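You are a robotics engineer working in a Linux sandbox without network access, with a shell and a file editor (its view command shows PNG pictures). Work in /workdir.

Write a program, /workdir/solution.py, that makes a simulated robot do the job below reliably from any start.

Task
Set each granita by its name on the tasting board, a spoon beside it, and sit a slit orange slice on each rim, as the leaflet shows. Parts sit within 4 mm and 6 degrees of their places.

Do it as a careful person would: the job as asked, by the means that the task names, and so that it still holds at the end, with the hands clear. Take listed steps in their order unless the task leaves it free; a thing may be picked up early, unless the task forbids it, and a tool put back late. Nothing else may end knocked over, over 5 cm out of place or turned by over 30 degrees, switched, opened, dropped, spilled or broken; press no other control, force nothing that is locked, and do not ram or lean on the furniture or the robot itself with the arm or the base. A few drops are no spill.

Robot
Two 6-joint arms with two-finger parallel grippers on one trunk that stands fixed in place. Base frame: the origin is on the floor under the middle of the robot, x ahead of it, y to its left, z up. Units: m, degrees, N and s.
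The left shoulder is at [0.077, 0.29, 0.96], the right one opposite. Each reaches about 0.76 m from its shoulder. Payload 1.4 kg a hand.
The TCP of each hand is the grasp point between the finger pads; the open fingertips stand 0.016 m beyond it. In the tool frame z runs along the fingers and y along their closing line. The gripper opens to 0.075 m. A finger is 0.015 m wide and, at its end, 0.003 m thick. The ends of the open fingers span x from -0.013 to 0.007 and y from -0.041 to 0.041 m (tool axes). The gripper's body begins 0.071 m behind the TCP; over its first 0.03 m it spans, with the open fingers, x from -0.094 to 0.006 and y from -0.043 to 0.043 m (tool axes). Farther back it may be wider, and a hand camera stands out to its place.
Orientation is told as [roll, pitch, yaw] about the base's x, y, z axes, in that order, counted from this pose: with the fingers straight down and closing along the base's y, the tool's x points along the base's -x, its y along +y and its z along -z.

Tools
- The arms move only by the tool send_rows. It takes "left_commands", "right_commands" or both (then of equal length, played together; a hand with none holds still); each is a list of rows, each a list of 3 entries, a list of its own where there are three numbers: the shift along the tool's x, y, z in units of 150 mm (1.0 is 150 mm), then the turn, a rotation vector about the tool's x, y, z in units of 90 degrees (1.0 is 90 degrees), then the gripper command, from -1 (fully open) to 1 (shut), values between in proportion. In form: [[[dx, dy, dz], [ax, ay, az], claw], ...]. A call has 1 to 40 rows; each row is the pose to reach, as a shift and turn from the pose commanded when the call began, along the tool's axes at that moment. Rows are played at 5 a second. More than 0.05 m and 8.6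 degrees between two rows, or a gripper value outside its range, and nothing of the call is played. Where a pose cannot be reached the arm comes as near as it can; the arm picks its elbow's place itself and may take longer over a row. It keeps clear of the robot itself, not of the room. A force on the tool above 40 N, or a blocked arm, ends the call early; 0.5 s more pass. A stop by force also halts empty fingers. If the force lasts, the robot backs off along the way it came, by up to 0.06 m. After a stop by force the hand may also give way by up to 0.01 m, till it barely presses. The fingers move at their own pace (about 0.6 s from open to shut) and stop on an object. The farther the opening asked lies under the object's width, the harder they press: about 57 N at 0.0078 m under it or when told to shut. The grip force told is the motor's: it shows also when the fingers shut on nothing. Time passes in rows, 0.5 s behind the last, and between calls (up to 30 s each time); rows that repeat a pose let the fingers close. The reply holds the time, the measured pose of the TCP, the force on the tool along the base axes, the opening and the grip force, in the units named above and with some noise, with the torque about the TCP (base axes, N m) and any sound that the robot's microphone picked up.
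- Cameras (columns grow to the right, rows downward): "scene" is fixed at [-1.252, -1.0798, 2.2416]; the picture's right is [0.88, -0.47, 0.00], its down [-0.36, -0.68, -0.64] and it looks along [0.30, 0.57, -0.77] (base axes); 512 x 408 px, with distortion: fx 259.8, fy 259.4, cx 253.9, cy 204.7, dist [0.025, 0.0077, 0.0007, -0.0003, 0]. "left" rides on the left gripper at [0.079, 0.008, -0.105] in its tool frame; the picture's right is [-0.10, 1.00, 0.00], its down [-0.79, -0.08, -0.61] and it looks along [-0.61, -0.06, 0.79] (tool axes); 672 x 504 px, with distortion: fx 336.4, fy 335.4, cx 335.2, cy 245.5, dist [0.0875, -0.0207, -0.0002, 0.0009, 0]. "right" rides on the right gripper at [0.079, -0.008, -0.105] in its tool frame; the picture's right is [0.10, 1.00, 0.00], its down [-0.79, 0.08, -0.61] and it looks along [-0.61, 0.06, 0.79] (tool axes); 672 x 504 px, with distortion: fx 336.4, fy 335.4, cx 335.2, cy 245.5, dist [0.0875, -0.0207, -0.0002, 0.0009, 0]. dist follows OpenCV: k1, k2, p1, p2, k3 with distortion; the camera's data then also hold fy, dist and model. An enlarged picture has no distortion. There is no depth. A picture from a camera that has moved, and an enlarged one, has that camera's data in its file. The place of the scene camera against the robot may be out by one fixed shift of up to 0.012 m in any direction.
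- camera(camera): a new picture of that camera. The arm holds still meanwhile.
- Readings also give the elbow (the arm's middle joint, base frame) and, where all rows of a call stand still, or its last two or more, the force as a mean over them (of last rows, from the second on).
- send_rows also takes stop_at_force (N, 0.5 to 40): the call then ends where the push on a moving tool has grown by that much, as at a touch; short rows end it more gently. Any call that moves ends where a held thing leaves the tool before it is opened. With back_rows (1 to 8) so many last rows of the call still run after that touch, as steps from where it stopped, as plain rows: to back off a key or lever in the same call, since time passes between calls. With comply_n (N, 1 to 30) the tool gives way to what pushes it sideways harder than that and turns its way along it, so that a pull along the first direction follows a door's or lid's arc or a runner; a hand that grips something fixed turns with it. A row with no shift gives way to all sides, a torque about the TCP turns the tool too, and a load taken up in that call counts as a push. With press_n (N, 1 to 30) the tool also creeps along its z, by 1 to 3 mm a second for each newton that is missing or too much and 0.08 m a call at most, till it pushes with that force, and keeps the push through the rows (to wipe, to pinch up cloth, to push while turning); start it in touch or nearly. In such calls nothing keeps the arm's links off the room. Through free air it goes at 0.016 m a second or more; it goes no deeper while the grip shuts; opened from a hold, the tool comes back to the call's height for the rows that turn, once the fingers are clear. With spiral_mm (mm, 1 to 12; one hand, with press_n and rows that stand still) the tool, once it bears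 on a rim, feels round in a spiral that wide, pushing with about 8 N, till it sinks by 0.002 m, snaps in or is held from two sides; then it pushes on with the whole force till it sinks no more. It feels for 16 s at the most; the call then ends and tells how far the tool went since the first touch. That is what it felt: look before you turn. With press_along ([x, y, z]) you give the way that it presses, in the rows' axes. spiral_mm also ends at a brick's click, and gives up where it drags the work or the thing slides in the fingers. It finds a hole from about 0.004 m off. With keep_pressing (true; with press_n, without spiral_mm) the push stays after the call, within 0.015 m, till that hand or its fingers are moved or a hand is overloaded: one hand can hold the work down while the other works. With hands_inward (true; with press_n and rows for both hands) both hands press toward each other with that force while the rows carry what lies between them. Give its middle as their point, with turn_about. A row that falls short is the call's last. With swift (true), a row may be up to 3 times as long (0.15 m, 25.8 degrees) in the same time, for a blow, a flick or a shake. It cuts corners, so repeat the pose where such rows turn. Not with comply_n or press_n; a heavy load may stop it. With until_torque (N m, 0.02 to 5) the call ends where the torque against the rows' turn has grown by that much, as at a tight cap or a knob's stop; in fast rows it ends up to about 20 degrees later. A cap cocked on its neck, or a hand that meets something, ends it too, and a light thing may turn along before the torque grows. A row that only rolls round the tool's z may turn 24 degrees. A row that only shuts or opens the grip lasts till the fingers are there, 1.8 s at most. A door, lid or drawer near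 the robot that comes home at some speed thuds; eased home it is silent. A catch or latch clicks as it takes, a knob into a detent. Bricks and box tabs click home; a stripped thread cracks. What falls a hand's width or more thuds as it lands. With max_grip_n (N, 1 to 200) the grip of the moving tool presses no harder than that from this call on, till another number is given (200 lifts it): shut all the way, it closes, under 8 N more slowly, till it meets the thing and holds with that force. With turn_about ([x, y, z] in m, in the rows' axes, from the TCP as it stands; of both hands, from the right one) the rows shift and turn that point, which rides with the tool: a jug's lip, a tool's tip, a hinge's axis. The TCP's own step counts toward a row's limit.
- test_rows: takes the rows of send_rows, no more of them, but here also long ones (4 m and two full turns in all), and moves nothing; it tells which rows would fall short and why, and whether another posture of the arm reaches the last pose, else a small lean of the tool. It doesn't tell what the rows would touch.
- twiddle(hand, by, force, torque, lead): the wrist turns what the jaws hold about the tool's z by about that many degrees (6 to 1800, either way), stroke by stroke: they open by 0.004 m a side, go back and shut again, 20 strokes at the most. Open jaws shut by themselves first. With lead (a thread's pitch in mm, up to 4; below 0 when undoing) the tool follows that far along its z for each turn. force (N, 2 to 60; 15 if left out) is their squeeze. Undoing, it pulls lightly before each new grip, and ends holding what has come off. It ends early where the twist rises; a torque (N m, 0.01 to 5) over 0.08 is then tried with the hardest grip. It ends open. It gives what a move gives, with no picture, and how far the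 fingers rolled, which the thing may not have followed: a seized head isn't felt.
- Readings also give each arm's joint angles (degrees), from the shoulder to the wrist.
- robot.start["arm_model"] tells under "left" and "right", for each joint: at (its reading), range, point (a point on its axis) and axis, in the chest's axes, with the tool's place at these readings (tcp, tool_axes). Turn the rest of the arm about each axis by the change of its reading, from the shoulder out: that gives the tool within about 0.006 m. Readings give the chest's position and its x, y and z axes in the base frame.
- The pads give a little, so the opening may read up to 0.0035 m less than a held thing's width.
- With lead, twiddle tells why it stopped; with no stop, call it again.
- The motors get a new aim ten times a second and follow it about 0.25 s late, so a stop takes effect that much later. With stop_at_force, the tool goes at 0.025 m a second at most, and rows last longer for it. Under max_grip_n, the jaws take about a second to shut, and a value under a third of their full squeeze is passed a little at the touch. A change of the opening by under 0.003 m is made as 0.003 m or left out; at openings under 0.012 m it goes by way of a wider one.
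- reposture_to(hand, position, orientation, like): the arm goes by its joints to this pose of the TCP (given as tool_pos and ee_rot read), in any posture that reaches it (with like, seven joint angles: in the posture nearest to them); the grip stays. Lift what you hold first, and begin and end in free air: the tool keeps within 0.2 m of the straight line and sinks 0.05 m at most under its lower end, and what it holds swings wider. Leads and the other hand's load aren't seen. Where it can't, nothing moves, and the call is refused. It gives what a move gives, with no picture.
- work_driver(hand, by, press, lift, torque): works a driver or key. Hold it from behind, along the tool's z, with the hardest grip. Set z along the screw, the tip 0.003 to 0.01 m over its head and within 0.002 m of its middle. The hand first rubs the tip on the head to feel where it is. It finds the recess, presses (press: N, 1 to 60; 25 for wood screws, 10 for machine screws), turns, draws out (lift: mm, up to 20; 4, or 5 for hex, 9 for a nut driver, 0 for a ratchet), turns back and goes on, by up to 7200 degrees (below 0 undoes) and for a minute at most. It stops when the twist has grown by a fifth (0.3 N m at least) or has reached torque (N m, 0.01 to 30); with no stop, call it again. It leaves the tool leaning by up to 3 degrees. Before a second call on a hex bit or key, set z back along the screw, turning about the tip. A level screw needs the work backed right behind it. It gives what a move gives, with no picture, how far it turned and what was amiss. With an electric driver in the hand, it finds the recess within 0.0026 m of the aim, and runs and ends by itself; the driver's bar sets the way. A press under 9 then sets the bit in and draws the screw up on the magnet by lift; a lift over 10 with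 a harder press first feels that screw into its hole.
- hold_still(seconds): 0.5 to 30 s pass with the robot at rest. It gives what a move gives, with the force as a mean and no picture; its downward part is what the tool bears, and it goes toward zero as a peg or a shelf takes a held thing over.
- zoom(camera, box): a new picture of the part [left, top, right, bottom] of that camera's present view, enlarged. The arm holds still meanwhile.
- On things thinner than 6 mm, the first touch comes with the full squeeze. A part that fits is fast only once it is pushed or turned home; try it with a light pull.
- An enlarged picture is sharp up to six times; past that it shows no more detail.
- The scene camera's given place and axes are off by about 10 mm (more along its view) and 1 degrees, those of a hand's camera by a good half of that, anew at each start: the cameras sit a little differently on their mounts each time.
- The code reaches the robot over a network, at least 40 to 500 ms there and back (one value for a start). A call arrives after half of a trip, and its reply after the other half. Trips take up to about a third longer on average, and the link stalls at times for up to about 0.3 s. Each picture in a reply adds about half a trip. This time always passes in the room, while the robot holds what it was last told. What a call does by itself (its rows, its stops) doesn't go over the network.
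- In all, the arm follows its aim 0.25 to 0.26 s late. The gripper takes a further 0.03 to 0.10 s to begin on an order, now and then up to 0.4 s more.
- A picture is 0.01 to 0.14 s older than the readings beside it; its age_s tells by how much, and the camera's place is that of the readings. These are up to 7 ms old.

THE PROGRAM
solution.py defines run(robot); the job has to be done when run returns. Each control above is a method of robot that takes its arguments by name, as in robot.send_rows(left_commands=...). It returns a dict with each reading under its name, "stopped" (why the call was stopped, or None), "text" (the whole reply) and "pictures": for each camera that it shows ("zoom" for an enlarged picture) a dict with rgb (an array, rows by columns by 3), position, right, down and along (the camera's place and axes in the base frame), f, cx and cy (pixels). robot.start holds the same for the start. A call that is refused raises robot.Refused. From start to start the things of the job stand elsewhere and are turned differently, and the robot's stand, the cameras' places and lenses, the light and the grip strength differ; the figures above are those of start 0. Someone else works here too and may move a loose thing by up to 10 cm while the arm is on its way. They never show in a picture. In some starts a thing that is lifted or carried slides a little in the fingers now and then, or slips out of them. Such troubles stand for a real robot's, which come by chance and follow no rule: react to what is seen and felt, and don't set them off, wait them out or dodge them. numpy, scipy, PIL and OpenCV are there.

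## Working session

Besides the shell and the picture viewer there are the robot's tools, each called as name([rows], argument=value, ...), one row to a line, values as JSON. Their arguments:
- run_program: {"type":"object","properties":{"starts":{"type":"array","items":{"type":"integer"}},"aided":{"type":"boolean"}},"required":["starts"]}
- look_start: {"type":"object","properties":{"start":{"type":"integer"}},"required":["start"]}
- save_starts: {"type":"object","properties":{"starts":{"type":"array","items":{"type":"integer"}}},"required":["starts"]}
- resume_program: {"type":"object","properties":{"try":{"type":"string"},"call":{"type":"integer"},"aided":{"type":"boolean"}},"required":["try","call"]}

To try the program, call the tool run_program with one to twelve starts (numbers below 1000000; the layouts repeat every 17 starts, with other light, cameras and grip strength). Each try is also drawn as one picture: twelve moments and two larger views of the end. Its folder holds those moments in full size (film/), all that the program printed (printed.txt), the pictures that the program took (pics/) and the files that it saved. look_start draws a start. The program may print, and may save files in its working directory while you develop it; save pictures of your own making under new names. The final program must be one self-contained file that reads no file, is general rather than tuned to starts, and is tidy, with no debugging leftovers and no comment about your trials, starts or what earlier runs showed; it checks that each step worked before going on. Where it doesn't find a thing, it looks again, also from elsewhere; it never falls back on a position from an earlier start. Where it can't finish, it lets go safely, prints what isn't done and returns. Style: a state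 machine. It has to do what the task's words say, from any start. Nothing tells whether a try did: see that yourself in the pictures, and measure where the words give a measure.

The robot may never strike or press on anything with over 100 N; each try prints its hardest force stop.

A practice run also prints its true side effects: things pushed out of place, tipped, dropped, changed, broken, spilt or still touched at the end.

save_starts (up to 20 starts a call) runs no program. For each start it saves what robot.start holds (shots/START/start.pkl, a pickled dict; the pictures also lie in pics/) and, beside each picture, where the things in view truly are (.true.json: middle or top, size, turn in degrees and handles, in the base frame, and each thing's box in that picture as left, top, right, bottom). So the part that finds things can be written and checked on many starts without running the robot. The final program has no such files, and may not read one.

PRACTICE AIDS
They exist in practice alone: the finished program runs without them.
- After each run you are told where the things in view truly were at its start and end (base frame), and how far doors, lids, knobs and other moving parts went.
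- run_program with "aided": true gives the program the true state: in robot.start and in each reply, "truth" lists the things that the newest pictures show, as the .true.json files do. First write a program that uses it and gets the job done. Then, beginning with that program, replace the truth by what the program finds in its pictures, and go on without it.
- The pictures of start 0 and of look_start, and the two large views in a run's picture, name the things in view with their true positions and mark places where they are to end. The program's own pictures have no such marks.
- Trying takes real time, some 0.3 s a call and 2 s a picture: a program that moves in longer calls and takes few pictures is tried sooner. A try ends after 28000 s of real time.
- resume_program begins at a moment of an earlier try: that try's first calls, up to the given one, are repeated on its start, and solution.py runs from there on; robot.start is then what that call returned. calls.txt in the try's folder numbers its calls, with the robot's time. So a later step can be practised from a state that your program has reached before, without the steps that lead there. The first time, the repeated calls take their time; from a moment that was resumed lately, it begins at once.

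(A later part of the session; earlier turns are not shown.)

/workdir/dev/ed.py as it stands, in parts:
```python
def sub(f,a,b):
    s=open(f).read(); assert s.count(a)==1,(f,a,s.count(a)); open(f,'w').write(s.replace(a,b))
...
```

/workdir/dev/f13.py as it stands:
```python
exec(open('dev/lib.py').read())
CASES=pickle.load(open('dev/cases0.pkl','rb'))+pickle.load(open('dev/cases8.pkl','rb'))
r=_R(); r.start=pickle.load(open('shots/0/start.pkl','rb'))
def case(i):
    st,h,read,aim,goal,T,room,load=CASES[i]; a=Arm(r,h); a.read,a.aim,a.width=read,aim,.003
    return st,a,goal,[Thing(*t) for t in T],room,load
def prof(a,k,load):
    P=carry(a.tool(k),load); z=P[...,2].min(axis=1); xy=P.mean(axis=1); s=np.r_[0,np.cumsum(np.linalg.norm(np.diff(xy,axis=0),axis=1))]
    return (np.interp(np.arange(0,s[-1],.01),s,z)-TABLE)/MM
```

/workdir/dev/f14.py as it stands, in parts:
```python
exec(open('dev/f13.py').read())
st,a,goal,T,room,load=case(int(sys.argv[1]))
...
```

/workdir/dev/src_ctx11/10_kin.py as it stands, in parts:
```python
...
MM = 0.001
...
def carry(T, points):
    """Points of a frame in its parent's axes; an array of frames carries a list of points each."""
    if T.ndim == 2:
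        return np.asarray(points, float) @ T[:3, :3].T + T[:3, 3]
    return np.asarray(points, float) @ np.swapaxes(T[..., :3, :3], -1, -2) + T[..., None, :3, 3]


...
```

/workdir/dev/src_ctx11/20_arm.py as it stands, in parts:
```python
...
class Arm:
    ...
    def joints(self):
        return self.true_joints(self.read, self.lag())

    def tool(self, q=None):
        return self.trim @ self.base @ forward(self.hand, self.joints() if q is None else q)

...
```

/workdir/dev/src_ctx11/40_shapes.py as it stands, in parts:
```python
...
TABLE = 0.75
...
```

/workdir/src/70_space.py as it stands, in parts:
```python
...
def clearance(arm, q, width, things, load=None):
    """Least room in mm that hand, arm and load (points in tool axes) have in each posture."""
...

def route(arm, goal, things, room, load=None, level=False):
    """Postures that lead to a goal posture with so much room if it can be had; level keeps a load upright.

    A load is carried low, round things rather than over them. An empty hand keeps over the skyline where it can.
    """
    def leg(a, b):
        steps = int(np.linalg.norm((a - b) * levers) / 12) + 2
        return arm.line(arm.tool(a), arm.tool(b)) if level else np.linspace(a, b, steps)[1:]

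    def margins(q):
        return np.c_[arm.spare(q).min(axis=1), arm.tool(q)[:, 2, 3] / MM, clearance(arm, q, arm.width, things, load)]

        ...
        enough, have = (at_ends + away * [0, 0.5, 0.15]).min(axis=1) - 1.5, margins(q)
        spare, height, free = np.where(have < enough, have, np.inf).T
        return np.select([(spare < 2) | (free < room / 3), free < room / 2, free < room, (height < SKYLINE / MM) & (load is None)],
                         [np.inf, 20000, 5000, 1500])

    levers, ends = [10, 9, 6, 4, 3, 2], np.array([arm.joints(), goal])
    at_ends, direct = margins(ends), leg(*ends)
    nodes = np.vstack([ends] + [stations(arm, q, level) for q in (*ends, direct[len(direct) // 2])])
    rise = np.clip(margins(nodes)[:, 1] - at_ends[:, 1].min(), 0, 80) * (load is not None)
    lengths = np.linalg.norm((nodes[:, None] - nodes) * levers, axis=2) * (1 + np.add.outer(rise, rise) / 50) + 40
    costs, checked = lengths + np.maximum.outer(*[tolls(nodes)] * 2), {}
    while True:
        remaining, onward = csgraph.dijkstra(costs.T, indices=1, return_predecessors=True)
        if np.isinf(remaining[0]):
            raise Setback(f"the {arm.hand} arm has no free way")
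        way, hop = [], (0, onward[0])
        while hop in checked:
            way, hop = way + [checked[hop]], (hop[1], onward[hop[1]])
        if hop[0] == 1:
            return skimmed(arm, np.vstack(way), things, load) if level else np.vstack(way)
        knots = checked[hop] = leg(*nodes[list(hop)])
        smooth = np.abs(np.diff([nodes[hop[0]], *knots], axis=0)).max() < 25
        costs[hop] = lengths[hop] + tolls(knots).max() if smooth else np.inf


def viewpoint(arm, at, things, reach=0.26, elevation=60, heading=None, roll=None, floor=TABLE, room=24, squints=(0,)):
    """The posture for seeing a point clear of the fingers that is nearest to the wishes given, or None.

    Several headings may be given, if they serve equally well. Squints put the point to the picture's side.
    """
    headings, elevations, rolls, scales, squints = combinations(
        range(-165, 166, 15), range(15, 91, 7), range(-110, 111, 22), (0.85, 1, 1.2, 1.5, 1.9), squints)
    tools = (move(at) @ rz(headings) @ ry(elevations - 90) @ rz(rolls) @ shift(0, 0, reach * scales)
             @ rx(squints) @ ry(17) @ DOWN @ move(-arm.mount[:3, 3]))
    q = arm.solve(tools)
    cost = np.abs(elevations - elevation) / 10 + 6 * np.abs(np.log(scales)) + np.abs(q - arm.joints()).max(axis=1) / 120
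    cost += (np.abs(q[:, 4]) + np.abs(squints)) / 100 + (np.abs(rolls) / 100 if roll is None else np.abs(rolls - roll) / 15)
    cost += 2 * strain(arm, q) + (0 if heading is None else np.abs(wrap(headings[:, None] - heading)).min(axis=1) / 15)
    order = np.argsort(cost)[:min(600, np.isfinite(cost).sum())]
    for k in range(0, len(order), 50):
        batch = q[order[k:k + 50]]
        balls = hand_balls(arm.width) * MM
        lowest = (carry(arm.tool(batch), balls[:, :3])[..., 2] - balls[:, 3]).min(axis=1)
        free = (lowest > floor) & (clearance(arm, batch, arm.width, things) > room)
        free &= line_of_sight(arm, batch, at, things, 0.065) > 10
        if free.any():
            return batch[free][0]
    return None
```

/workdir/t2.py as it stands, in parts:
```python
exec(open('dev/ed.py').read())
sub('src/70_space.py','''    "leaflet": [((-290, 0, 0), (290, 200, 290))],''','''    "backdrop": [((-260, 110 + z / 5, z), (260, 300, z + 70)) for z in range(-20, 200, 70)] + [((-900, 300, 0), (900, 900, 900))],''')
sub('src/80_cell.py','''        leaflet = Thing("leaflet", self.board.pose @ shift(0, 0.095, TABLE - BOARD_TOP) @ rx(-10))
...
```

```bash
cd /workdir && cat > dev/f15.py <<'E'
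exec(open('dev/f13.py').read())
s=open('src/70_space.py').read(); s=s[s.index('def route'):s.index('def viewpoint')]
old="rise = np.clip(margins(nodes)[:, 1] - at_ends[:, 1].min(), 0, 80) * (load is not None)"
assert old in s
exec(s.replace(old,sys.argv[1]))
H=[];TT=[];o=[]
for i in range(len(CASES)):
    st,a,goal,T,room,load=case(i); t=time.time(); k=route(a,goal,T,room,load,True); TT.append(time.time()-t); h=prof(a,k,load); H.extend(h)
    c=clearance(a,k,a.width,T,load)
    if h.max()>50 or c.min()<12: o.append('%d/%d:h%d n%d c%d'%(st,i,h.max(),(h>45).sum(),c.min()))
H=np.array(H);print(*o);print('time',np.sum(TT),np.max(TT),'cm',len(H),(H>45).sum(),(H>70).sum())
E
export OMP_NUM_THREADS=1; time (python3 dev/f15.py "rise = np.maximum(margins(nodes)[:, 1] - at_ends[:, 1].max() - 20, 0) * (load is not None)" >/tmp/a.txt 2>&1 & python3 dev/f15.py "rise = np.clip(margins(nodes)[:, 1] - at_ends[:, 1].min(), 0, 80) * (load is not None)" > /tmp/b.txt 2>&1; wait); cat /tmp/a.txt /tmp/b.txt
```

```text
0/4:h35 n0 c11 2/11:h138 n37 c16 2/13:h39 n0 c11 5/25:h35 n0 c9 6/31:h64 n18 c15 6/32:h63 n12 c15 7/38:h39 n0 c11 8/41:h64 n17 c16 8/42:h59 n10 c15 9/48:h35 n0 c10 10/54:h38 n0 c9 11/60:h38 n0 c11 13/67:h54 n11 c16 14/71:h60 n8 c16 14/73:h55 n7 c16 16/83:h60 n10 c16 16/84:h35 n0 c10
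time 313.33020091056824 17.758169889450073 cm 3599 136 31
0/4:h35 n0 c11 2/11:h138 n37 c16 2/13:h39 n0 c11 5/25:h35 n0 c9 6/31:h64 n18 c16 6/32:h63 n12 c15 7/38:h39 n0 c11 8/41:h64 n16 c16 8/42:h111 n31 c15 9/47:h138 n37 c15 9/48:h35 n0 c10 10/54:h38 n0 c9 11/58:h54 n11 c12 11/60:h36 n0 c10 13/67:h138 n39 c16 14/71:h60 n8 c16 14/73:h64 n16 c16 15/76:h57 n6 c15 16/82:h62 n12 c12 16/83:h138 n38 c16 16/84:h35 n0 c10
time 319.1762545108795 17.673312187194824 cm 3542 284 149
real	5m22.519s
user	10m22.564s
sys	0m10.362s
```

```bash
cd /workdir && python3 - <<'E'
exec(open('dev/ed.py').read())
f='src/70_space.py'
sub(f,"rise = np.clip(margins(nodes)[:, 1] - at_ends[:, 1].min(), 0, 80) * (load is not None)","rise = np.maximum(margins(nodes)[:, 1] - at_ends[:, 1].max() - 20, 0) * (load is not None)")
sub(f,"return skimmed(arm, np.vstack(way), things, load) if level else np.vstack(way)","return np.vstack(way) if load is None else skimmed(arm, np.vstack(way), things, load)")
E
cat > dev/f16.py <<'E'
src=open('dev/fake.py').read()
head,tail=src.split('PATIENCE=3')
exec(head)
_sk=skimmed
def skimmed(arm,way,things,load):
    k=_sk(arm,way,things,load); z=(carry(arm.tool(k),load)[...,2].min(axis=1)-TABLE)/MM; d=(arm.tool(way)-arm.tool(k))[:,2,3]/MM
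    O.append('(n%d h%d d%d c%d/%d j%d)'%(len(k),z.max(),d.max(),clearance(arm,k,arm.width,things,load).min(),clearance(arm,way,arm.width,things,load).min(),np.abs(np.diff([arm.joints(),*k],axis=0)).max())); return k
exec('PATIENCE=3'+tail)
E
export OMP_NUM_THREADS=1; time (python3 dev/f16.py 0 1 2 3 5 >/tmp/a.txt 2>&1 & python3 dev/f16.py 8 10 11 15 16 > /tmp/b.txt 2>&1; wait); cat /tmp/a.txt /tmp/b.txt | sed 's/\[[^]]*\]//g; s/>[lr][0-9]*//g; s/\([lr][0-9]*\)\/[0-9]*/\1/g; s/  */ /g'
```

```text
The tasting board is set.
0 (n39 h38 d18 c16/17 j1) sp2r (n57 h41 d16 c16/17 j1) sp1r (n25 h41 d10 c16/17 j1) sp0l (n39 h35 d16 c16/17 j1) sp3r (n62 h41 d34 c16/16 j3) slow3 gl0r (n50 h35 d36 c13/13 j2) slow5 glbl (n55 h39 d22 c15/15 j4) slow5 gl1l (n40 h41 d36 c16/16 j5) gl2r (n25 h35 d14 c11/11 j4) gl3r (n53 h116 d13 c10/10 j1) sl1l25 (n67 h117 d37 c9/9 j1) sl0l20 (n52 h115 d26 c10/10 j1) sl2l40 (n38 h116 d43 c10/10 j1) sl3r40 calls 531 rows 5578 pics 200 71s
The tasting board is set.
1 noview (n53 h35 d19 c14/14 j1) sp0l (n43 h38 d17 c16/17 j1) sp3r (n48 h35 d10 c16/17 j1) sp1r (n36 h35 d6 c12/12 j1) sp2r (n70 h41 d30 c15/15 j4) slow5 gl0r (n43 h42 d29 c16/16 j2) slow4 gl2r (n66 h39 d20 c15/15 j6) slow7 gl3l (n43 h39 d15 c16/16 j8) slow5 gl1l (n40 h115 d19 c10/10 j1) sl1r0 (n38 h116 d44 c10/10 j1) sl2r0 (n35 h124 d65 c10/10 j2) sl0r0 (n44 h116 d40 c10/10 j1) sl3r0 calls 435 rows 4663 pics 178 81s
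The tasting board is set.
2 (n45 h39 d12 c16/16 j1) sp3r (n39 h35 d16 c16/17 j1) sp2r (n77 h35 d12 c16/17 j1) sp0r (n58 h41 d18 c16/17 j1) sp1r (n61 h41 d13 c15/15 j4) slow3 gl0r (n59 h31 d20 c13/13 j4) slow5 glbl (n45 h138 d20 c15/15 j1) slow7 gl1l (n44 h41 d36 c16/16 j0) gl2r (n21 h39 d12 c11/11 j3) gl3r (n60 h116 d34 c10/10 j1) sl2l25 (n62 h129 d27 c10/10 j1) sl0l20 (n56 h116 d22 c10/10 j1) sl1l20 (n38 h125 d18 c10/10 j1) sl3r40 calls 527 rows 5626 pics 200 75s
The tasting board is set.
3 (n27 h45 d28 c16/16 j1) sp0l (n46 h39 d14 c16/17 j1) sp3r (n50 h35 d16 c16/17 j1) sp1r (n30 h35 d9 c16/20 j3) spbr (n43 h35 d4 c16/17 j1) sp2r (n34 h31 d15 c13/13 j1) glbr (n39 h41 d34 c16/16 j0) gl2r (n36 h41 d13 c16/16 j0) gl0l (n59 h41 d14 c15/15 j3) slow7 gl3r (n35 h41 d17 c15/15 j6) slow4 gl1l (n61 h116 d22 c10/10 j1) sl0l30 (n40 h115 d26 c10/10 j1) sl2r60 (n55 h115 d47 c10/10 j1) sl1l35 (n49 h115 d41 c10/10 j1) sl3r45 calls 578 rows 6017 pics 211 73s
The tasting board is set.
5 (n57 h35 d18 c16/17 j1) sp0r (n49 h35 d18 c16/17 j1) sp1r (n40 h35 d16 c16/17 j1) sp2r (n40 h35 d12 c12/12 j1) sp3r (n60 h31 d18 c12/12 j4) slow7 glbl (n36 h41 d16 c15/15 j3) gl1l (n27 h35 d14 c9/9 j4) gl3r (n58 h41 d13 c15/15 j5) slow4 gl0r (n41 h39 d35 c16/16 j4) slow4 gl2r (n59 h128 d37 c10/10 j1) sl0l20 (n52 h115 d11 c10/10 j1) sl2r45 (n43 h116 d49 c10/10 j2) sl1l30 (n53 h115 d38 c10/10 j1) sl3r35 calls 519 rows 5480 pics 198 75s
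The tasting board is set.
8 (n41 h38 d14 c16/17 j1) sp3r (n56 h39 d18 c16/16 j1) sp1r (n25 h41 d8 c16/17 j1) sp0l (n43 h35 d5 c16/17 j1) sp2r (n63 h41 d34 c16/16 j2) slow4 gl0r (n35 h41 d36 c16/16 j1) gl2r (n66 h64 d44 c15/15 j4) slow18 gl3r (n42 h60 d44 c16/16 j5) slow5 gl1l (n53 h116 d13 c10/10 j1) sl2l45 (n58 h116 d22 c10/10 j1) sl0l20 (n51 h116 d13 c10/10 j1) sl1l25 (n32 h116 d70 c10/10 j1) sl3r40 calls 495 rows 5241 pics 191 76s
The tasting board is set.
10 (n44 h35 d16 c16/17 j1) sp3r (n34 h38 d12 c12/12 j1) sp0l (n28 h48 d10 c12/12 j1) sp1l (n49 h37 d14 c16/17 j1) sp2r (n37 h31 d16 c12/12 j1) glbr (n41 h41 d13 c15/15 j1) gl0l (n35 h41 d34 c16/16 j1) gl2r (n52 h38 d37 c12/12 j1) slow3 glbl (n38 h41 d13 c15/15 j5) slow4 gl1l (n22 h38 d6 c9/9 j4) gl3r (n53 h117 d40 c10/10 j1) sl0l40 (n55 h117 d41 c10/10 j1) sl1l35 TURN (n48 h115 d19 c10/10 j1) sl2l45 (n26 h116 d37 c10/10 j1) sl3r65 calls 577 rows 6064 pics 212 66s
The tasting board is set.
11 (n69 h38 d15 c13/13 j1) sp1r (n38 h35 d16 c16/17 j1) sp3r (n28 h31 d7 c3/3 j2) spbr (n31 h35 d2 c5/5 j3) spbr (n32 h41 d12 c16/17 j1) sp0l (n51 h41 d16 c16/17 j1) sp2r (n26 h31 d18 c12/12 j1) glbr (n44 h41 d13 c16/16 j0) gl0l (n36 h41 d35 c15/15 j1) gl2r (n58 h39 d22 c12/12 j2) slow6 glbl (n52 h38 d16 c15/15 j7) slow6 gl1l (n21 h38 d14 c11/11 j4) gl3r (n65 h129 d44 c10/10 j1) sl0l35 (n52 h118 d47 c9/9 j1) sl1l35 TURN (n51 h116 d37 c10/10 j2) sl2l40 (n34 h115 d22 c10/10 j1) sl3r60 calls 622 rows 6600 pics 226 80s
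The tasting board is set.
15 (n28 h35 d16 c16/17 j1) sp0l (n22 h35 d14 c16/17 j1) sp1l (n38 h35 d16 c16/17 j1) sp3r (n49 h39 d16 c16/17 j1) sp2r (n23 h31 d24 c12/12 j1) glbr (n41 h41 d13 c15/15 j1) gl0l (n41 h41 d34 c15/15 j5) gl2r (n65 h45 d38 c16/16 j5) slow12 gl3r (n41 h38 d20 c16/16 j5) gl1l (n55 h116 d23 c10/10 j1) sl1l35 TURN (n58 h116 d23 c10/10 j1) sl0l40 (n48 h115 d20 c10/10 j1) sl2l45 (n27 h116 d35 c10/10 j1) sl3r60 calls 544 rows 5703 pics 201 71s
The tasting board is set.
16 (n37 h35 d4 c16/17 j1) sp3r (n35 h35 d12 c16/17 j1) sp0l (n42 h35 d18 c16/17 j1) sp2r (n58 h41 d14 c16/17 j1) sp1r (n28 h31 d16 c12/12 j1) glbr (n43 h41 d13 c16/16 j0) gl0l (n42 h41 d34 c16/16 j1) gl2r (n59 h40 d34 c12/12 j4) slow7 glbl (n49 h61 d16 c15/15 j4) slow8 gl1l (n20 h35 d8 c10/10 j4) gl3r (n62 h116 d65 c10/10 j2) sl2l30 (n55 h126 d30 c10/10 j2) sl1l20 (n72 h116 d44 c10/10 j2) sl0l20 (n43 h115 d30 c10/10 j2) sl3r45 calls 560 rows 5865 pics 209 79s
real	6m15.863s
user	12m17.375s
sys	0m5.343s
```

```bash
cd /workdir && grep -n "skimmed\|rise = " src/70_space.py && grep -n "if carrying" src/80_cell.py && ./build.sh dev/log.py && python3 -c "import ast;ast.parse(open('solution.py').read());print('ok')" && python3 -c "print([(s,s%17) for s in (101,102,103,104,106,107,108,109,110,111,112,114,115,116,117,118)])"
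```

```text
109:def skimmed(arm, way, things, load, room=16):
143:    rise = np.maximum(margins(nodes)[:, 1] - at_ends[:, 1].max() - 20, 0) * (load is not None)
154:            return np.vstack(way) if load is None else skimmed(arm, np.vstack(way), things, load)
45:        arm.sweep(route(arm, q, self.obstacles(but) + limbs(arm.partner), room, **carrying), 9 if carrying else 36)
built
ok
[(101, 16), (102, 0), (103, 1), (104, 2), (106, 4), (107, 5), (108, 6), (109, 7), (110, 8), (111, 9), (112, 10), (114, 12), (115, 13), (116, 14), (117, 15), (118, 16)]
```

run_program(starts=[101,102,103,104,107,108,110,112,115,117,122,130], aided=true)

```text
start 101: the program ran to its end; ended at 1725 s after 821 calls; force stops 0; side effects: none; picture: runs/032_start101/film.png
truly, at the start (base frame, m): tasting board middle [0.638, -0.061, 0.759], turned -89.0 degrees; tasting spoon middle [0.478, -0.193, 0.768], turned 176.0 degrees; passion fruit granita middle [0.51, -0.438, 0.803], turned 112.0 degrees; slit orange slice middle [0.463, 0.141, 0.781], turned 114.0 degrees; tasting spoon middle [0.475, -0.233, 0.768], turned 176.0 degrees; raspberry granita middle [0.72, 0.311, 0.803], turned 106.0 degrees; slit orange slice middle [0.478, 0.108, 0.781], turned 114.0 degrees; tasting spoon middle [0.472, -0.273, 0.768], turned 176.0 degrees; mint granita middle [0.64, -0.458, 0.803], turned -179.0 degrees; tasting spoon middle [0.469, -0.313, 0.768], turned 176.0 degrees; coffee granita middle [0.526, 0.293, 0.803], turned 6.0 degrees; slit orange slice middle [0.507, 0.042, 0.781], turned 114.0 degrees; garnish rail middle [0.484, 0.093, 0.767], turned -66.0 degrees; spoon rest middle [0.474, -0.253, 0.757], turned -94.0 degrees; orange slice middle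 [0.47, -0.732, 0.767], turned -90.0 degrees; label middle [0.53, 0.575, 0.826], turned -90.0 degrees
truly, at the end (base frame, m): tasting board middle [0.638, -0.061, 0.759], turned -89.0 degrees; tasting spoon middle [0.637, 0.079, 0.768], turned -178.0 degrees; passion fruit granita middle [0.653, 0.137, 0.817], turned -168.0 degrees; slit orange slice middle [0.656, -0.058, 0.847], turned -90.0 degrees; tasting spoon middle [0.639, -0.151, 0.768], turned -179.0 degrees; raspberry granita middle [0.654, 0.021, 0.817], turned 73.0 degrees; slit orange slice middle [0.653, 0.058, 0.847], turned -85.0 degrees; tasting spoon middle [0.641, -0.266, 0.768], turned -179.0 degrees; mint granita middle [0.656, -0.095, 0.817], turned -158.0 degrees; slit orange slice middle [0.653, 0.174, 0.847], turned -85.0 degrees; tasting spoon middle [0.638, -0.035, 0.768], turned -179.0 degrees; coffee granita middle [0.657, -0.21, 0.817], turned -66.0 degrees; slit orange slice middle [0.657, -0.174, 0.847], turned -88.0 degrees; label middle [0.53, 0.575, 0.826], turned -90.0 degrees; spoon rest middle [0.474, -0.253, 0.757], turned -94.0 degrees
truly, parts that move: gift box right inner wall turns from 90 (shut) to 0 (open) degrees: -0 at the start, -0 to -0 on the way, -0 at the end; gift box right wall top turns from 90 (shut) to 0 (open) degrees: -0 at the start, -0 to -0 on the way, -0 at the end
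The tasting board is set.

start 102: the program ran to its end; ended at 1835 s after 874 calls; force stops 0; side effects: none; picture: runs/032_start102/film.png
truly, at the start (base frame, m): tasting board middle [0.637, -0.107, 0.759], turned -90.0 degrees; tasting spoon middle [0.468, -0.172, 0.768], turned 174.0 degrees; passion fruit granita middle [0.484, -0.437, 0.803], turned -123.0 degrees; slit orange slice middle [0.486, 0.105, 0.781], turned 74.0 degrees; tasting spoon middle [0.464, -0.212, 0.768], turned 174.0 degrees; raspberry granita middle [0.629, 0.365, 0.803], turned 86.0 degrees; slit orange slice middle [0.477, 0.07, 0.781], turned 74.0 degrees; tasting spoon middle [0.46, -0.251, 0.768], turned 174.0 degrees; mint granita middle [0.725, -0.45, 0.803], turned -148.0 degrees; slit orange slice middle [0.467, 0.036, 0.781], turned 74.0 degrees; tasting spoon middle [0.456, -0.291, 0.768], turned 174.0 degrees; coffee granita middle [0.602, 0.201, 0.803], turned -167.0 degrees; slit orange slice middle [0.457, 0.001, 0.781], turned 74.0 degrees; label middle [0.53, 0.575, 0.826], turned -90.0 degrees; spoon rest middle [0.462, -0.231, 0.757], turned -96.0 degrees; label feeder middle [0.557, 0.575, 0.787], turned -90.0 degrees
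truly, at the end (base frame, m): tasting board middle [0.637, -0.107, 0.759], turned -90.0 degrees; tasting spoon middle [0.635, 0.035, 0.768], turned -180.0 degrees; passion fruit granita middle [0.653, 0.092, 0.817], turned -80.0 degrees; slit orange slice middle [0.651, 0.129, 0.847], turned -87.0 degrees; tasting spoon middle [0.639, -0.197, 0.768], turned -179.0 degrees; raspberry granita middle [0.655, -0.026, 0.817], turned 69.0 degrees; slit orange slice middle [0.656, 0.011, 0.847], turned -89.0 degrees; tasting spoon middle [0.639, -0.312, 0.768], turned -179.0 degrees; mint granita middle [0.656, -0.142, 0.817], turned -97.0 degrees; slit orange slice middle [0.657, -0.22, 0.847], turned -87.0 degrees; tasting spoon middle [0.637, -0.081, 0.768], turned -179.0 degrees; coffee granita middle [0.655, -0.257, 0.817], turned 132.0 degrees; slit orange slice middle [0.658, -0.105, 0.847], turned -89.0 degrees; spoon rest middle [0.462, -0.231, 0.757], turned -96.0 degrees
truly, parts that move: gift box right inner wall turns from 90 (shut) to 0 (open) degrees: -0 at the start, -0 to -0 on the way, -0 at the end; gift box right outer wall turns from 90 (shut) to 0 (open) degrees: -0 at the start, -0 to -0 on the way, -0 at the end
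The tasting board is set.

start 103: the program ran to its end; ended at 1828 s after 826 calls; force stops 0; side effects: none; picture: runs/032_start103/film.png
truly, at the start (base frame, m): tasting board middle [0.469, -0.211, 0.759], turned -134.0 degrees; tasting spoon middle [0.296, -0.07, 0.756], turned 121.0 degrees; slit orange slice middle [0.456, 0.036, 0.781], turned 32.0 degrees; tasting spoon middle [0.283, -0.15, 0.768], turned 136.0 degrees; raspberry granita middle [0.732, 0.011, 0.803], turned 74.0 degrees; slit orange slice middle [0.426, 0.016, 0.781], turned 32.0 degrees; tasting spoon middle [0.255, -0.179, 0.768], turned 136.0 degrees; mint granita middle [0.353, -0.558, 0.803], turned -172.0 degrees; slit orange slice middle [0.395, -0.003, 0.781], turned 32.0 degrees; tasting spoon middle [0.227, -0.208, 0.768], turned 136.0 degrees; coffee granita middle [0.67, 0.134, 0.803], turned 120.0 degrees; slit orange slice middle [0.365, -0.022, 0.781], turned 32.0 degrees; spoon rest middle [0.269, -0.165, 0.757], turned -134.0 degrees; garnish rail middle [0.412, 0.008, 0.767], turned -148.0 degrees; leaflet middle [0.605, -0.38, 0.883], turned -136.0 degrees
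truly, at the end (base frame, m): tasting board middle [0.469, -0.211, 0.759], turned -134.0 degrees; passion fruit granita middle [0.62, -0.082, 0.817], turned -27.0 degrees; tasting spoon middle [0.403, -0.276, 0.768], turned 135.0 degrees; raspberry granita middle [0.539, -0.164, 0.817], turned 74.0 degrees; tasting spoon middle [0.323, -0.358, 0.768], turned 135.0 degrees; mint granita middle [0.457, -0.247, 0.817], turned -123.0 degrees; slit orange slice middle [0.401, -0.303, 0.847], turned -132.0 degrees; tasting spoon middle [0.485, -0.193, 0.768], turned 136.0 degrees; coffee granita middle [0.377, -0.329, 0.817], turned 56.0 degrees; slit orange slice middle [0.482, -0.221, 0.847], turned -130.0 degrees; spoon rest middle [0.269, -0.165, 0.757], turned -134.0 degrees; leaflet middle [0.605, -0.38, 0.883], turned -136.0 degrees
truly, parts that move: gift box right inner wall turns from 90 (shut) to 0 (open) degrees: -0 at the start, -0 to -0 on the way, -0 at the end; gift box right wall top turns from 90 (shut) to 0 (open) degrees: -0 at the start, -0 to -0 on the way, -0 at the end
Setback: the right arm was stopped in row 11 (right hand): the held thing left the tool; the commanded pose is now the measured one
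Setback: the right arm was stopped in row 9 (right hand): the held thing left the tool; the commanded pose is now the measured one
The tasting board is set.

start 104: the program ran to its end; ended at 2120 s after 997 calls; force stops 0; side effects: none; picture: runs/032_start104/film.png
truly, at the start (base frame, m): tasting board middle [0.629, -0.065, 0.759], turned -89.0 degrees; tasting spoon middle [0.436, -0.143, 0.76], turned -150.0 degrees; passion fruit granita middle [0.441, -0.434, 0.803], turned -144.0 degrees; slit orange slice middle [0.51, 0.158, 0.781], turned 87.0 degrees; tasting spoon middle [0.465, -0.203, 0.768], turned 179.0 degrees; raspberry granita middle [0.708, 0.282, 0.803], turned -126.0 degrees; slit orange slice middle [0.508, 0.122, 0.781], turned 87.0 degrees; tasting spoon middle [0.464, -0.243, 0.768], turned 179.0 degrees; mint granita middle [0.672, -0.492, 0.803], turned -120.0 degrees; slit orange slice middle [0.507, 0.086, 0.781], turned 87.0 degrees; tasting spoon middle [0.463, -0.283, 0.768], turned 179.0 degrees; coffee granita middle [0.515, 0.349, 0.803], turned 162.0 degrees; slit orange slice middle [0.505, 0.05, 0.781], turned 87.0 degrees; garnish rail middle [0.508, 0.106, 0.767], turned -93.0 degrees; spoon rest middle [0.464, -0.223, 0.757], turned -91.0 degrees; orange slice middle [0.47, -0.733, 0.767], turned -90.0 degrees
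truly, at the end (base frame, m): tasting board middle [0.629, -0.065, 0.759], turned -89.0 degrees; tasting spoon middle [0.626, 0.074, 0.768], turned 177.0 degrees; passion fruit granita middle [0.642, 0.134, 0.817], turned -65.0 degrees; slit orange slice middle [0.642, 0.171, 0.847], turned -87.0 degrees; tasting spoon middle [0.63, -0.154, 0.768], turned -179.0 degrees; raspberry granita middle [0.645, 0.018, 0.817], turned -155.0 degrees; slit orange slice middle [0.646, -0.062, 0.847], turned -91.0 degrees; tasting spoon middle [0.633, -0.271, 0.768], turned -179.0 degrees; mint granita middle [0.646, -0.099, 0.817], turned -99.0 degrees; slit orange slice middle [0.645, 0.055, 0.847], turned -87.0 degrees; tasting spoon middle [0.627, -0.041, 0.768], turned -179.0 degrees; coffee granita middle [0.649, -0.215, 0.817], turned 105.0 degrees; slit orange slice middle [0.65, -0.178, 0.847], turned -98.0 degrees; spoon rest middle [0.465, -0.225, 0.757], turned -91.0 degrees; label feeder middle [0.557, 0.575, 0.787], turned -90.0 degrees
truly, parts that move: gift box right inner wall turns from 90 (shut) to 0 (open) degrees: -0 at the start, -0 to -0 on the way, -0 at the end; gift box right wall top turns from 90 (shut) to 0 (open) degrees: -0 at the start, -0 to -0 on the way, -0 at the end
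Setback: the left arm was stopped in row 11 (left hand): the held thing left the tool; the commanded pose is now the measured one
Setback: a glass is not where it was expected
The tasting board is set.

start 107: the program ran to its end; ended at 1845 s after 817 calls; force stops 0; side effects: none; picture: runs/032_start107/film.png
truly, at the start (base frame, m): tasting board middle [0.643, -0.163, 0.759], turned -89.0 degrees; tasting spoon middle [0.454, -0.211, 0.768], turned -170.0 degrees; passion fruit granita middle [0.455, -0.469, 0.803], turned -58.0 degrees; slit orange slice middle [0.47, 0.013, 0.781], turned 106.0 degrees; tasting spoon middle [0.461, -0.251, 0.768], turned -170.0 degrees; raspberry granita middle [0.741, 0.226, 0.803], turned -13.0 degrees; slit orange slice middle [0.48, -0.022, 0.781], turned 106.0 degrees; tasting spoon middle [0.468, -0.29, 0.768], turned -170.0 degrees; mint granita middle [0.57, -0.481, 0.803], turned 166.0 degrees; slit orange slice middle [0.49, -0.056, 0.781], turned 106.0 degrees; tasting spoon middle [0.477, -0.348, 0.76], turned 162.0 degrees; coffee granita middle [0.6, 0.226, 0.803], turned -147.0 degrees; slit orange slice middle [0.5, -0.091, 0.781], turned 106.0 degrees; spoon rest middle [0.464, -0.27, 0.757], turned -80.0 degrees; garnish rail middle [0.485, -0.037, 0.767], turned -74.0 degrees
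truly, at the end (base frame, m): tasting board middle [0.643, -0.163, 0.759], turned -89.0 degrees; tasting spoon middle [0.645, -0.253, 0.768], turned -179.0 degrees; passion fruit granita middle [0.657, 0.036, 0.817], turned -9.0 degrees; slit orange slice middle [0.66, -0.044, 0.847], turned -85.0 degrees; tasting spoon middle [0.644, -0.138, 0.768], turned -179.0 degrees; raspberry granita middle [0.659, -0.081, 0.817], turned -49.0 degrees; slit orange slice middle [0.658, 0.072, 0.847], turned -91.0 degrees; tasting spoon middle [0.647, -0.369, 0.768], turned -179.0 degrees; mint granita middle [0.66, -0.197, 0.817], turned -146.0 degrees; slit orange slice middle [0.661, -0.16, 0.847], turned -93.0 degrees; tasting spoon middle [0.639, -0.023, 0.768], turned -178.0 degrees; coffee granita middle [0.663, -0.312, 0.817], turned 169.0 degrees; slit orange slice middle [0.665, -0.276, 0.847], turned -90.0 degrees; label middle [0.531, 0.525, 0.826], turned -90.0 degrees; spoon rest middle [0.464, -0.27, 0.757], turned -80.0 degrees; label feeder middle [0.557, 0.525, 0.787], turned -90.0 degrees
truly, parts that move: gift box right outer wall turns from 90 (shut) to 0 (open) degrees: -0 at the start, -0 to -0 on the way, -0 at the end; gift box right inner wall turns from 90 (shut) to 0 (open) degrees: -0 at the start, -0 to -0 on the way, -0 at the end; gift box right wall top turns from 90 (shut) to 0 (open) degrees: -0 at the start, -0 to -0 on the way, -0 at the end
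Setback: a glass is not where it was expected
Setback: the right arm was stopped in row 9 (right hand): the arm was blocked; the commanded pose is now the measured one
Setback: the right arm was stopped in row 8 (right hand): the arm was blocked; the commanded pose is now the measured one
The tasting board is set.

start 108: the program ran to its end; ended at 1894 s after 869 calls; force stops 0; side effects: none; picture: runs/032_start108/film.png
truly, at the start (base frame, m): tasting board middle [0.643, -0.071, 0.759], turned -89.0 degrees; tasting spoon middle [0.47, -0.101, 0.768], turned 176.0 degrees; passion fruit granita middle [0.456, -0.367, 0.803], turned -124.0 degrees; slit orange slice middle [0.52, 0.08, 0.781], turned 69.0 degrees; tasting spoon middle [0.468, -0.141, 0.768], turned 176.0 degrees; raspberry granita middle [0.686, 0.345, 0.803], turned 79.0 degrees; slit orange slice middle [0.507, 0.046, 0.781], turned 69.0 degrees; tasting spoon middle [0.465, -0.18, 0.768], turned 176.0 degrees; mint granita middle [0.575, -0.404, 0.803], turned -87.0 degrees; slit orange slice middle [0.495, 0.012, 0.781], turned 69.0 degrees; tasting spoon middle [0.426, -0.229, 0.762], turned -172.0 degrees; coffee granita middle [0.472, 0.265, 0.803], turned 19.0 degrees; slit orange slice middle [0.482, -0.021, 0.781], turned 69.0 degrees; garnish rail middle [0.502, 0.031, 0.767], turned -111.0 degrees; orange slice middle [0.47, -0.732, 0.767], turned -90.0 degrees; spoon rest middle [0.466, -0.161, 0.757], turned -94.0 degrees
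truly, at the end (base frame, m): tasting board middle [0.643, -0.071, 0.759], turned -89.0 degrees; tasting spoon middle [0.639, 0.071, 0.768], turned -179.0 degrees; passion fruit granita middle [0.657, 0.128, 0.817], turned -78.0 degrees; slit orange slice middle [0.662, -0.068, 0.847], turned -97.0 degrees; tasting spoon middle [0.646, -0.276, 0.768], turned -179.0 degrees; raspberry granita middle [0.659, 0.012, 0.817], turned 60.0 degrees; slit orange slice middle [0.656, 0.049, 0.847], turned -82.0 degrees; tasting spoon middle [0.643, -0.161, 0.768], turned -179.0 degrees; mint granita middle [0.66, -0.105, 0.817], turned -62.0 degrees; slit orange slice middle [0.656, 0.165, 0.847], turned -85.0 degrees; tasting spoon middle [0.642, -0.044, 0.768], turned -179.0 degrees; coffee granita middle [0.662, -0.22, 0.817], turned -37.0 degrees; slit orange slice middle [0.662, -0.183, 0.847], turned -90.0 degrees; label middle [0.53, 0.575, 0.826], turned -90.0 degrees; label feeder middle [0.557, 0.575, 0.787], turned -90.0 degrees
truly, parts that move: gift box right inner wall turns from 90 (shut) to 0 (open) degrees: -0 at the start, -0 to -0 on the way, -0 at the end; gift box right outer wall turns from 90 (shut) to 0 (open) degrees: -0 at the start, -0 to -0 on the way, -0 at the end; gift box right back ear turns from 90 (shut) to 0 (open) degrees: 0 at the start, 0 to 0 on the way, 0 at the end
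Setback: the left arm was stopped in row 14 (left hand): the held thing left the tool; the commanded pose is now the measured one
The tasting board is set.

start 110: the program ran to its end; ended at 1833 s after 849 calls; force stops 0; side effects: none; picture: runs/032_start110/film.png
truly, at the start (base frame, m): tasting board middle [0.648, -0.105, 0.759], turned -89.0 degrees; tasting spoon middle [0.469, -0.159, 0.768], turned 179.0 degrees; passion fruit granita middle [0.52, -0.45, 0.803], turned 9.0 degrees; slit orange slice middle [0.521, 0.097, 0.781], turned 54.0 degrees; tasting spoon middle [0.469, -0.199, 0.768], turned 179.0 degrees; raspberry granita middle [0.606, 0.283, 0.803], turned 49.0 degrees; slit orange slice middle [0.5, 0.068, 0.781], turned 54.0 degrees; tasting spoon middle [0.468, -0.239, 0.768], turned 179.0 degrees; mint granita middle [0.657, -0.427, 0.803], turned -83.0 degrees; slit orange slice middle [0.478, 0.039, 0.781], turned 54.0 degrees; tasting spoon middle [0.467, -0.279, 0.768], turned 179.0 degrees; coffee granita middle [0.46, 0.234, 0.803], turned 125.0 degrees; slit orange slice middle [0.457, 0.01, 0.781], turned 54.0 degrees; garnish rail middle [0.49, 0.054, 0.767], turned -126.0 degrees; spoon rest middle [0.468, -0.219, 0.757], turned -91.0 degrees; orange slice middle [0.47, -0.732, 0.767], turned -90.0 degrees
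truly, at the end (base frame, m): tasting board middle [0.648, -0.105, 0.759], turned -89.0 degrees; tasting spoon middle [0.646, 0.037, 0.768], turned -178.0 degrees; passion fruit granita middle [0.66, 0.093, 0.817], turned 46.0 degrees; slit orange slice middle [0.667, -0.102, 0.847], turned -90.0 degrees; tasting spoon middle [0.655, -0.312, 0.768], turned -179.0 degrees; raspberry granita middle [0.663, -0.022, 0.817], turned 9.0 degrees; slit orange slice middle [0.662, 0.014, 0.847], turned -89.0 degrees; tasting spoon middle [0.65, -0.194, 0.768], turned -179.0 degrees; mint granita middle [0.666, -0.139, 0.817], turned -68.0 degrees; tasting spoon middle [0.647, -0.079, 0.768], turned -179.0 degrees; coffee granita middle [0.668, -0.254, 0.817], turned 71.0 degrees; slit orange slice middle [0.667, -0.217, 0.847], turned -86.0 degrees; spoon rest middle [0.468, -0.219, 0.757], turned -91.0 degrees
truly, parts that move: gift box right inner wall turns from 90 (shut) to 0 (open) degrees: -0 at the start, -0 to -0 on the way, -0 at the end; gift box right outer wall turns from 90 (shut) to 0 (open) degrees: -0 at the start, -0 to -0 on the way, -0 at the end
Setback: the left arm was stopped in row 10 (left hand): the held thing left the tool; the commanded pose is now the measured one
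The tasting board is set.

start 112: the program ran to its end; ended at 2667 s after 1045 calls; force stops 0; side effects: none; picture: runs/032_start112/film.png
truly, at the start (base frame, m): tasting board middle [0.692, 0.011, 0.759], turned -90.0 degrees; tasting spoon middle [0.507, -0.056, 0.758], turned 128.0 degrees; passion fruit granita middle [0.502, -0.44, 0.803], turned 50.0 degrees; slit orange slice middle [0.531, 0.145, 0.781], turned 66.0 degrees; tasting spoon middle [0.512, -0.125, 0.768], turned 171.0 degrees; raspberry granita middle [0.7, 0.361, 0.803], turned -96.0 degrees; slit orange slice middle [0.517, 0.112, 0.781], turned 66.0 degrees; tasting spoon middle [0.505, -0.164, 0.768], turned 171.0 degrees; mint granita middle [0.733, -0.311, 0.803], turned -7.0 degrees; slit orange slice middle [0.503, 0.079, 0.781], turned 66.0 degrees; tasting spoon middle [0.499, -0.204, 0.768], turned 171.0 degrees; coffee granita middle [0.6, 0.367, 0.803], turned 3.0 degrees; slit orange slice middle [0.488, 0.046, 0.781], turned 66.0 degrees; label middle [0.581, 0.625, 0.826], turned -90.0 degrees; orange slice middle [0.52, -0.683, 0.767], turned -90.0 degrees; label feeder middle [0.607, 0.625, 0.787], turned -90.0 degrees
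truly, at the end (base frame, m): tasting board middle [0.692, 0.011, 0.759], turned -90.0 degrees; tasting spoon middle [0.693, 0.153, 0.768], turned 180.0 degrees; passion fruit granita middle [0.71, 0.21, 0.817], turned 145.0 degrees; tasting spoon middle [0.694, 0.035, 0.768], turned 180.0 degrees; raspberry granita middle [0.711, 0.093, 0.817], turned -159.0 degrees; slit orange slice middle [0.71, 0.013, 0.847], turned -100.0 degrees; tasting spoon middle [0.691, -0.195, 0.768], turned 180.0 degrees; mint granita middle [0.709, -0.024, 0.817], turned 1.0 degrees; slit orange slice middle [0.713, 0.13, 0.847], turned -91.0 degrees; tasting spoon middle [0.694, -0.079, 0.768], turned 180.0 degrees; coffee granita middle [0.708, -0.14, 0.817], turned -39.0 degrees; slit orange slice middle [0.712, -0.104, 0.847], turned -82.0 degrees
truly, parts that move: gift box right inner wall turns from 90 (shut) to 0 (open) degrees: -0 at the start, -0 to -0 on the way, -0 at the end; gift box right wall top turns from 90 (shut) to 0 (open) degrees: -0 at the start, -0 to -0 on the way, -0 at the end; gift box right outer wall turns from 90 (shut) to 0 (open) degrees: -0 at the start, -0 to -0 on the way, -0 at the end; gift box right front ear turns from 90 (shut) to 0 (open) degrees: -0 at the start, -0 to -0 on the way, -0 at the end; gift box right back ear turns from 90 (shut) to 0 (open) degrees: 0 at the start, 0 to 0 on the way, 0 at the end
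The tasting board is set.

start 115: the program ran to its end; ended at 2088 s after 961 calls; force stops 0; side effects: none; picture: runs/032_start115/film.png
truly, at the start (base frame, m): tasting board middle [0.636, -0.057, 0.759], turned -89.0 degrees; tasting spoon middle [0.474, -0.154, 0.768], turned 174.0 degrees; passion fruit granita middle [0.442, -0.389, 0.803], turned -28.0 degrees; slit orange slice middle [0.486, 0.1, 0.781], turned 105.0 degrees; tasting spoon middle [0.47, -0.194, 0.768], turned 174.0 degrees; raspberry granita middle [0.749, 0.267, 0.803], turned 141.0 degrees; slit orange slice middle [0.496, 0.065, 0.781], turned 105.0 degrees; tasting spoon middle [0.466, -0.234, 0.768], turned 174.0 degrees; mint granita middle [0.568, -0.511, 0.803], turned 129.0 degrees; slit orange slice middle [0.505, 0.03, 0.781], turned 105.0 degrees; tasting spoon middle [0.463, -0.274, 0.768], turned 174.0 degrees; coffee granita middle [0.456, 0.266, 0.803], turned -9.0 degrees; slit orange slice middle [0.514, -0.005, 0.781], turned 105.0 degrees; garnish rail middle [0.5, 0.049, 0.767], turned -75.0 degrees; spoon rest middle [0.468, -0.214, 0.757], turned -96.0 degrees; orange slice middle [0.47, -0.733, 0.767], turned -90.0 degrees
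truly, at the end (base frame, m): tasting board middle [0.636, -0.057, 0.759], turned -89.0 degrees; tasting spoon middle [0.635, 0.083, 0.768], turned -179.0 degrees; passion fruit granita middle [0.651, 0.142, 0.817], turned 80.0 degrees; slit orange slice middle [0.65, 0.061, 0.847], turned -94.0 degrees; tasting spoon middle [0.642, -0.263, 0.768], turned -177.0 degrees; raspberry granita middle [0.651, 0.024, 0.817], turned 109.0 degrees; slit orange slice middle [0.652, 0.178, 0.847], turned -93.0 degrees; tasting spoon middle [0.64, -0.146, 0.768], turned -178.0 degrees; mint granita middle [0.654, -0.091, 0.817], turned -175.0 degrees; slit orange slice middle [0.656, -0.054, 0.847], turned -93.0 degrees; tasting spoon middle [0.636, -0.031, 0.768], turned -178.0 degrees; coffee granita middle [0.656, -0.206, 0.817], turned -31.0 degrees; slit orange slice middle [0.657, -0.17, 0.847], turned -85.0 degrees; label middle [0.531, 0.575, 0.826], turned -90.0 degrees; spoon rest middle [0.468, -0.214, 0.757], turned -96.0 degrees
truly, parts that move: gift box right inner wall turns from 90 (shut) to 0 (open) degrees: -0 at the start, -0 to -0 on the way, -0 at the end; gift box right outer wall turns from 90 (shut) to 0 (open) degrees: -0 at the start, -0 to -0 on the way, -0 at the end; gift box right front ear turns from 90 (shut) to 0 (open) degrees: -0 at the start, -0 to -0 on the way, -0 at the end
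Setback: a glass is not where it was expected
The tasting board is set.

start 117: the program ran to its end; ended at 2179 s after 904 calls; force stops 0; side effects: none; picture: runs/032_start117/film.png
truly, at the start (base frame, m): tasting board middle [0.69, -0.01, 0.759], turned -91.0 degrees; tasting spoon middle [0.532, -0.111, 0.768], turned 172.0 degrees; passion fruit granita middle [0.512, -0.345, 0.803], turned -80.0 degrees; slit orange slice middle [0.537, 0.158, 0.781], turned 85.0 degrees; tasting spoon middle [0.527, -0.151, 0.768], turned 172.0 degrees; raspberry granita middle [0.61, 0.367, 0.803], turned -114.0 degrees; slit orange slice middle [0.533, 0.123, 0.781], turned 85.0 degrees; tasting spoon middle [0.521, -0.19, 0.768], turned 172.0 degrees; mint granita middle [0.761, -0.354, 0.803], turned 37.0 degrees; slit orange slice middle [0.53, 0.087, 0.781], turned 85.0 degrees; tasting spoon middle [0.516, -0.23, 0.768], turned 172.0 degrees; coffee granita middle [0.473, 0.255, 0.803], turned -39.0 degrees; slit orange slice middle [0.526, 0.051, 0.781], turned 85.0 degrees; garnish rail middle [0.532, 0.106, 0.767], turned -95.0 degrees; orange slice middle [0.52, -0.682, 0.767], turned -90.0 degrees; spoon rest middle [0.524, -0.171, 0.757], turned -98.0 degrees
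truly, at the end (base frame, m): tasting board middle [0.69, -0.01, 0.759], turned -91.0 degrees; tasting spoon middle [0.693, 0.133, 0.768], turned -180.0 degrees; passion fruit granita middle [0.708, 0.188, 0.817], turned -30.0 degrees; slit orange slice middle [0.705, -0.007, 0.847], turned -91.0 degrees; tasting spoon middle [0.691, 0.014, 0.768], turned 178.0 degrees; raspberry granita middle [0.708, 0.073, 0.817], turned -143.0 degrees; tasting spoon middle [0.688, -0.216, 0.768], turned 180.0 degrees; mint granita middle [0.706, -0.044, 0.817], turned 36.0 degrees; slit orange slice middle [0.706, 0.11, 0.847], turned -91.0 degrees; tasting spoon middle [0.69, -0.099, 0.768], turned 180.0 degrees; coffee granita middle [0.707, -0.161, 0.817], turned -98.0 degrees; slit orange slice middle [0.707, -0.124, 0.847], turned -90.0 degrees
truly, parts that move: gift box right inner wall turns from 90 (shut) to 0 (open) degrees: -0 at the start, -0 to -0 on the way, -0 at the end; gift box right wall top turns from 90 (shut) to 0 (open) degrees: -0 at the start, -0 to -0 on the way, -0 at the end; gift box right outer wall turns from 90 (shut) to 0 (open) degrees: -0 at the start, -0 to -0 on the way, -0 at the end; gift box right front ear turns from 90 (shut) to 0 (open) degrees: -0 at the start, -0 to -0 on the way, -0 at the end
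Setback: a glass is not where it was expected
The tasting board is set.

start 122: the program ran to its end; ended at 1936 s after 844 calls; force stops 0; side effects: none; picture: runs/032_start122/film.png
truly, at the start (base frame, m): tasting board middle [0.688, -0.113, 0.759], turned -87.0 degrees; tasting spoon middle [0.508, -0.145, 0.768], turned -171.0 degrees; passion fruit granita middle [0.484, -0.463, 0.803], turned -99.0 degrees; slit orange slice middle [0.486, 0.036, 0.781], turned 86.0 degrees; tasting spoon middle [0.515, -0.185, 0.768], turned -171.0 degrees; raspberry granita middle [0.656, 0.213, 0.803], turned -109.0 degrees; slit orange slice middle [0.484, 0.0, 0.781], turned 86.0 degrees; tasting spoon middle [0.522, -0.224, 0.768], turned -171.0 degrees; mint granita middle [0.712, -0.48, 0.803], turned -134.0 degrees; slit orange slice middle [0.482, -0.036, 0.781], turned 86.0 degrees; tasting spoon middle [0.559, -0.388, 0.754], turned -93.0 degrees; coffee granita middle [0.53, 0.223, 0.803], turned 63.0 degrees; slit orange slice middle [0.48, -0.072, 0.781], turned 86.0 degrees; garnish rail middle [0.483, -0.016, 0.767], turned -94.0 degrees
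truly, at the end (base frame, m): tasting board middle [0.688, -0.113, 0.759], turned -87.0 degrees; tasting spoon middle [0.679, 0.03, 0.768], turned -177.0 degrees; passion fruit granita middle [0.694, 0.086, 0.817], turned -44.0 degrees; slit orange slice middle [0.697, 0.007, 0.847], turned -90.0 degrees; tasting spoon middle [0.693, -0.203, 0.768], turned -177.0 degrees; raspberry granita middle [0.7, -0.03, 0.817], turned -143.0 degrees; tasting spoon middle [0.687, -0.088, 0.768], turned -177.0 degrees; mint granita middle [0.706, -0.147, 0.817], turned -94.0 degrees; slit orange slice middle [0.709, -0.226, 0.847], turned -94.0 degrees; tasting spoon middle [0.699, -0.319, 0.768], turned -177.0 degrees; coffee granita middle [0.712, -0.262, 0.817], turned 8.0 degrees; slit orange slice middle [0.704, -0.11, 0.847], turned -87.0 degrees
truly, parts that move: gift box right inner wall turns from 90 (shut) to 0 (open) degrees: -0 at the start, -0 to -0 on the way, -0 at the end; gift box right wall top turns from 90 (shut) to 0 (open) degrees: -0 at the start, -0 to -0 on the way, -0 at the end; gift box right front ear turns from 90 (shut) to 0 (open) degrees: -0 at the start, -0 to -0 on the way, -0 at the end; gift box right outer wall turns from 90 (shut) to 0 (open) degrees: -0 at the start, -0 to -0 on the way, -0 at the end
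The tasting board is set.

start 130: the program ran to its end; ended at 2442 s after 1007 calls; force stops 0; side effects: none; picture: runs/032_start130/film.png
truly, at the start (base frame, m): tasting board middle [0.687, -0.001, 0.759], turned -90.0 degrees; tasting spoon middle [0.504, -0.12, 0.759], turned -14.0 degrees; passion fruit granita middle [0.489, -0.38, 0.803], turned -21.0 degrees; slit orange slice middle [0.505, 0.137, 0.781], turned 108.0 degrees; tasting spoon middle [0.53, -0.188, 0.768], turned 178.0 degrees; raspberry granita middle [0.787, 0.331, 0.803], turned 171.0 degrees; slit orange slice middle [0.516, 0.103, 0.781], turned 108.0 degrees; tasting spoon middle [0.529, -0.228, 0.768], turned 178.0 degrees; mint granita middle [0.706, -0.335, 0.803], turned 152.0 degrees; slit orange slice middle [0.527, 0.068, 0.781], turned 108.0 degrees; tasting spoon middle [0.527, -0.268, 0.768], turned 178.0 degrees; coffee granita middle [0.609, 0.308, 0.803], turned -87.0 degrees; slit orange slice middle [0.538, 0.034, 0.781], turned 108.0 degrees; garnish rail middle [0.521, 0.087, 0.767], turned -72.0 degrees; spoon rest middle [0.529, -0.208, 0.757], turned -92.0 degrees; orange slice middle [0.52, -0.747, 0.767], turned -50.0 degrees
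truly, at the end (base frame, m): tasting board middle [0.687, -0.001, 0.759], turned -90.0 degrees; tasting spoon middle [0.689, 0.14, 0.768], turned -179.0 degrees; passion fruit granita middle [0.703, 0.196, 0.817], turned 52.0 degrees; tasting spoon middle [0.688, 0.025, 0.768], turned 179.0 degrees; raspberry granita middle [0.704, 0.081, 0.817], turned 162.0 degrees; slit orange slice middle [0.703, 0.001, 0.847], turned -83.0 degrees; tasting spoon middle [0.69, -0.208, 0.768], turned -180.0 degrees; mint granita middle [0.704, -0.035, 0.817], turned -167.0 degrees; tasting spoon middle [0.687, -0.092, 0.768], turned -179.0 degrees; coffee granita middle [0.705, -0.151, 0.817], turned -137.0 degrees; slit orange slice middle [0.704, -0.114, 0.847], turned -85.0 degrees
truly, parts that move: gift box right inner wall turns from 90 (shut) to 0 (open) degrees: -0 at the start, -0 to -0 on the way, -0 at the end; gift box right wall top turns from 90 (shut) to 0 (open) degrees: -0 at the start, -0 to -0 on the way, -0 at the end; gift box right outer wall turns from 90 (shut) to 0 (open) degrees: -0 at the start, -0 to -0 on the way, -0 at the end; gift box right front ear turns from 90 (shut) to 0 (open) degrees: -0 at the start, -0 to -0 on the way, -0 at the end; gift box right back ear turns from 90 (shut) to 0 (open) degrees: 0 at the start, 0 to 0 on the way, 0 at the end; gift box right lid wing turns from 90 (shut) to 0 (open) degrees: 0 at the start, 0 to 0 on the way, 0 at the end
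Setback: a glass is not where it was expected
The tasting board is set.
```

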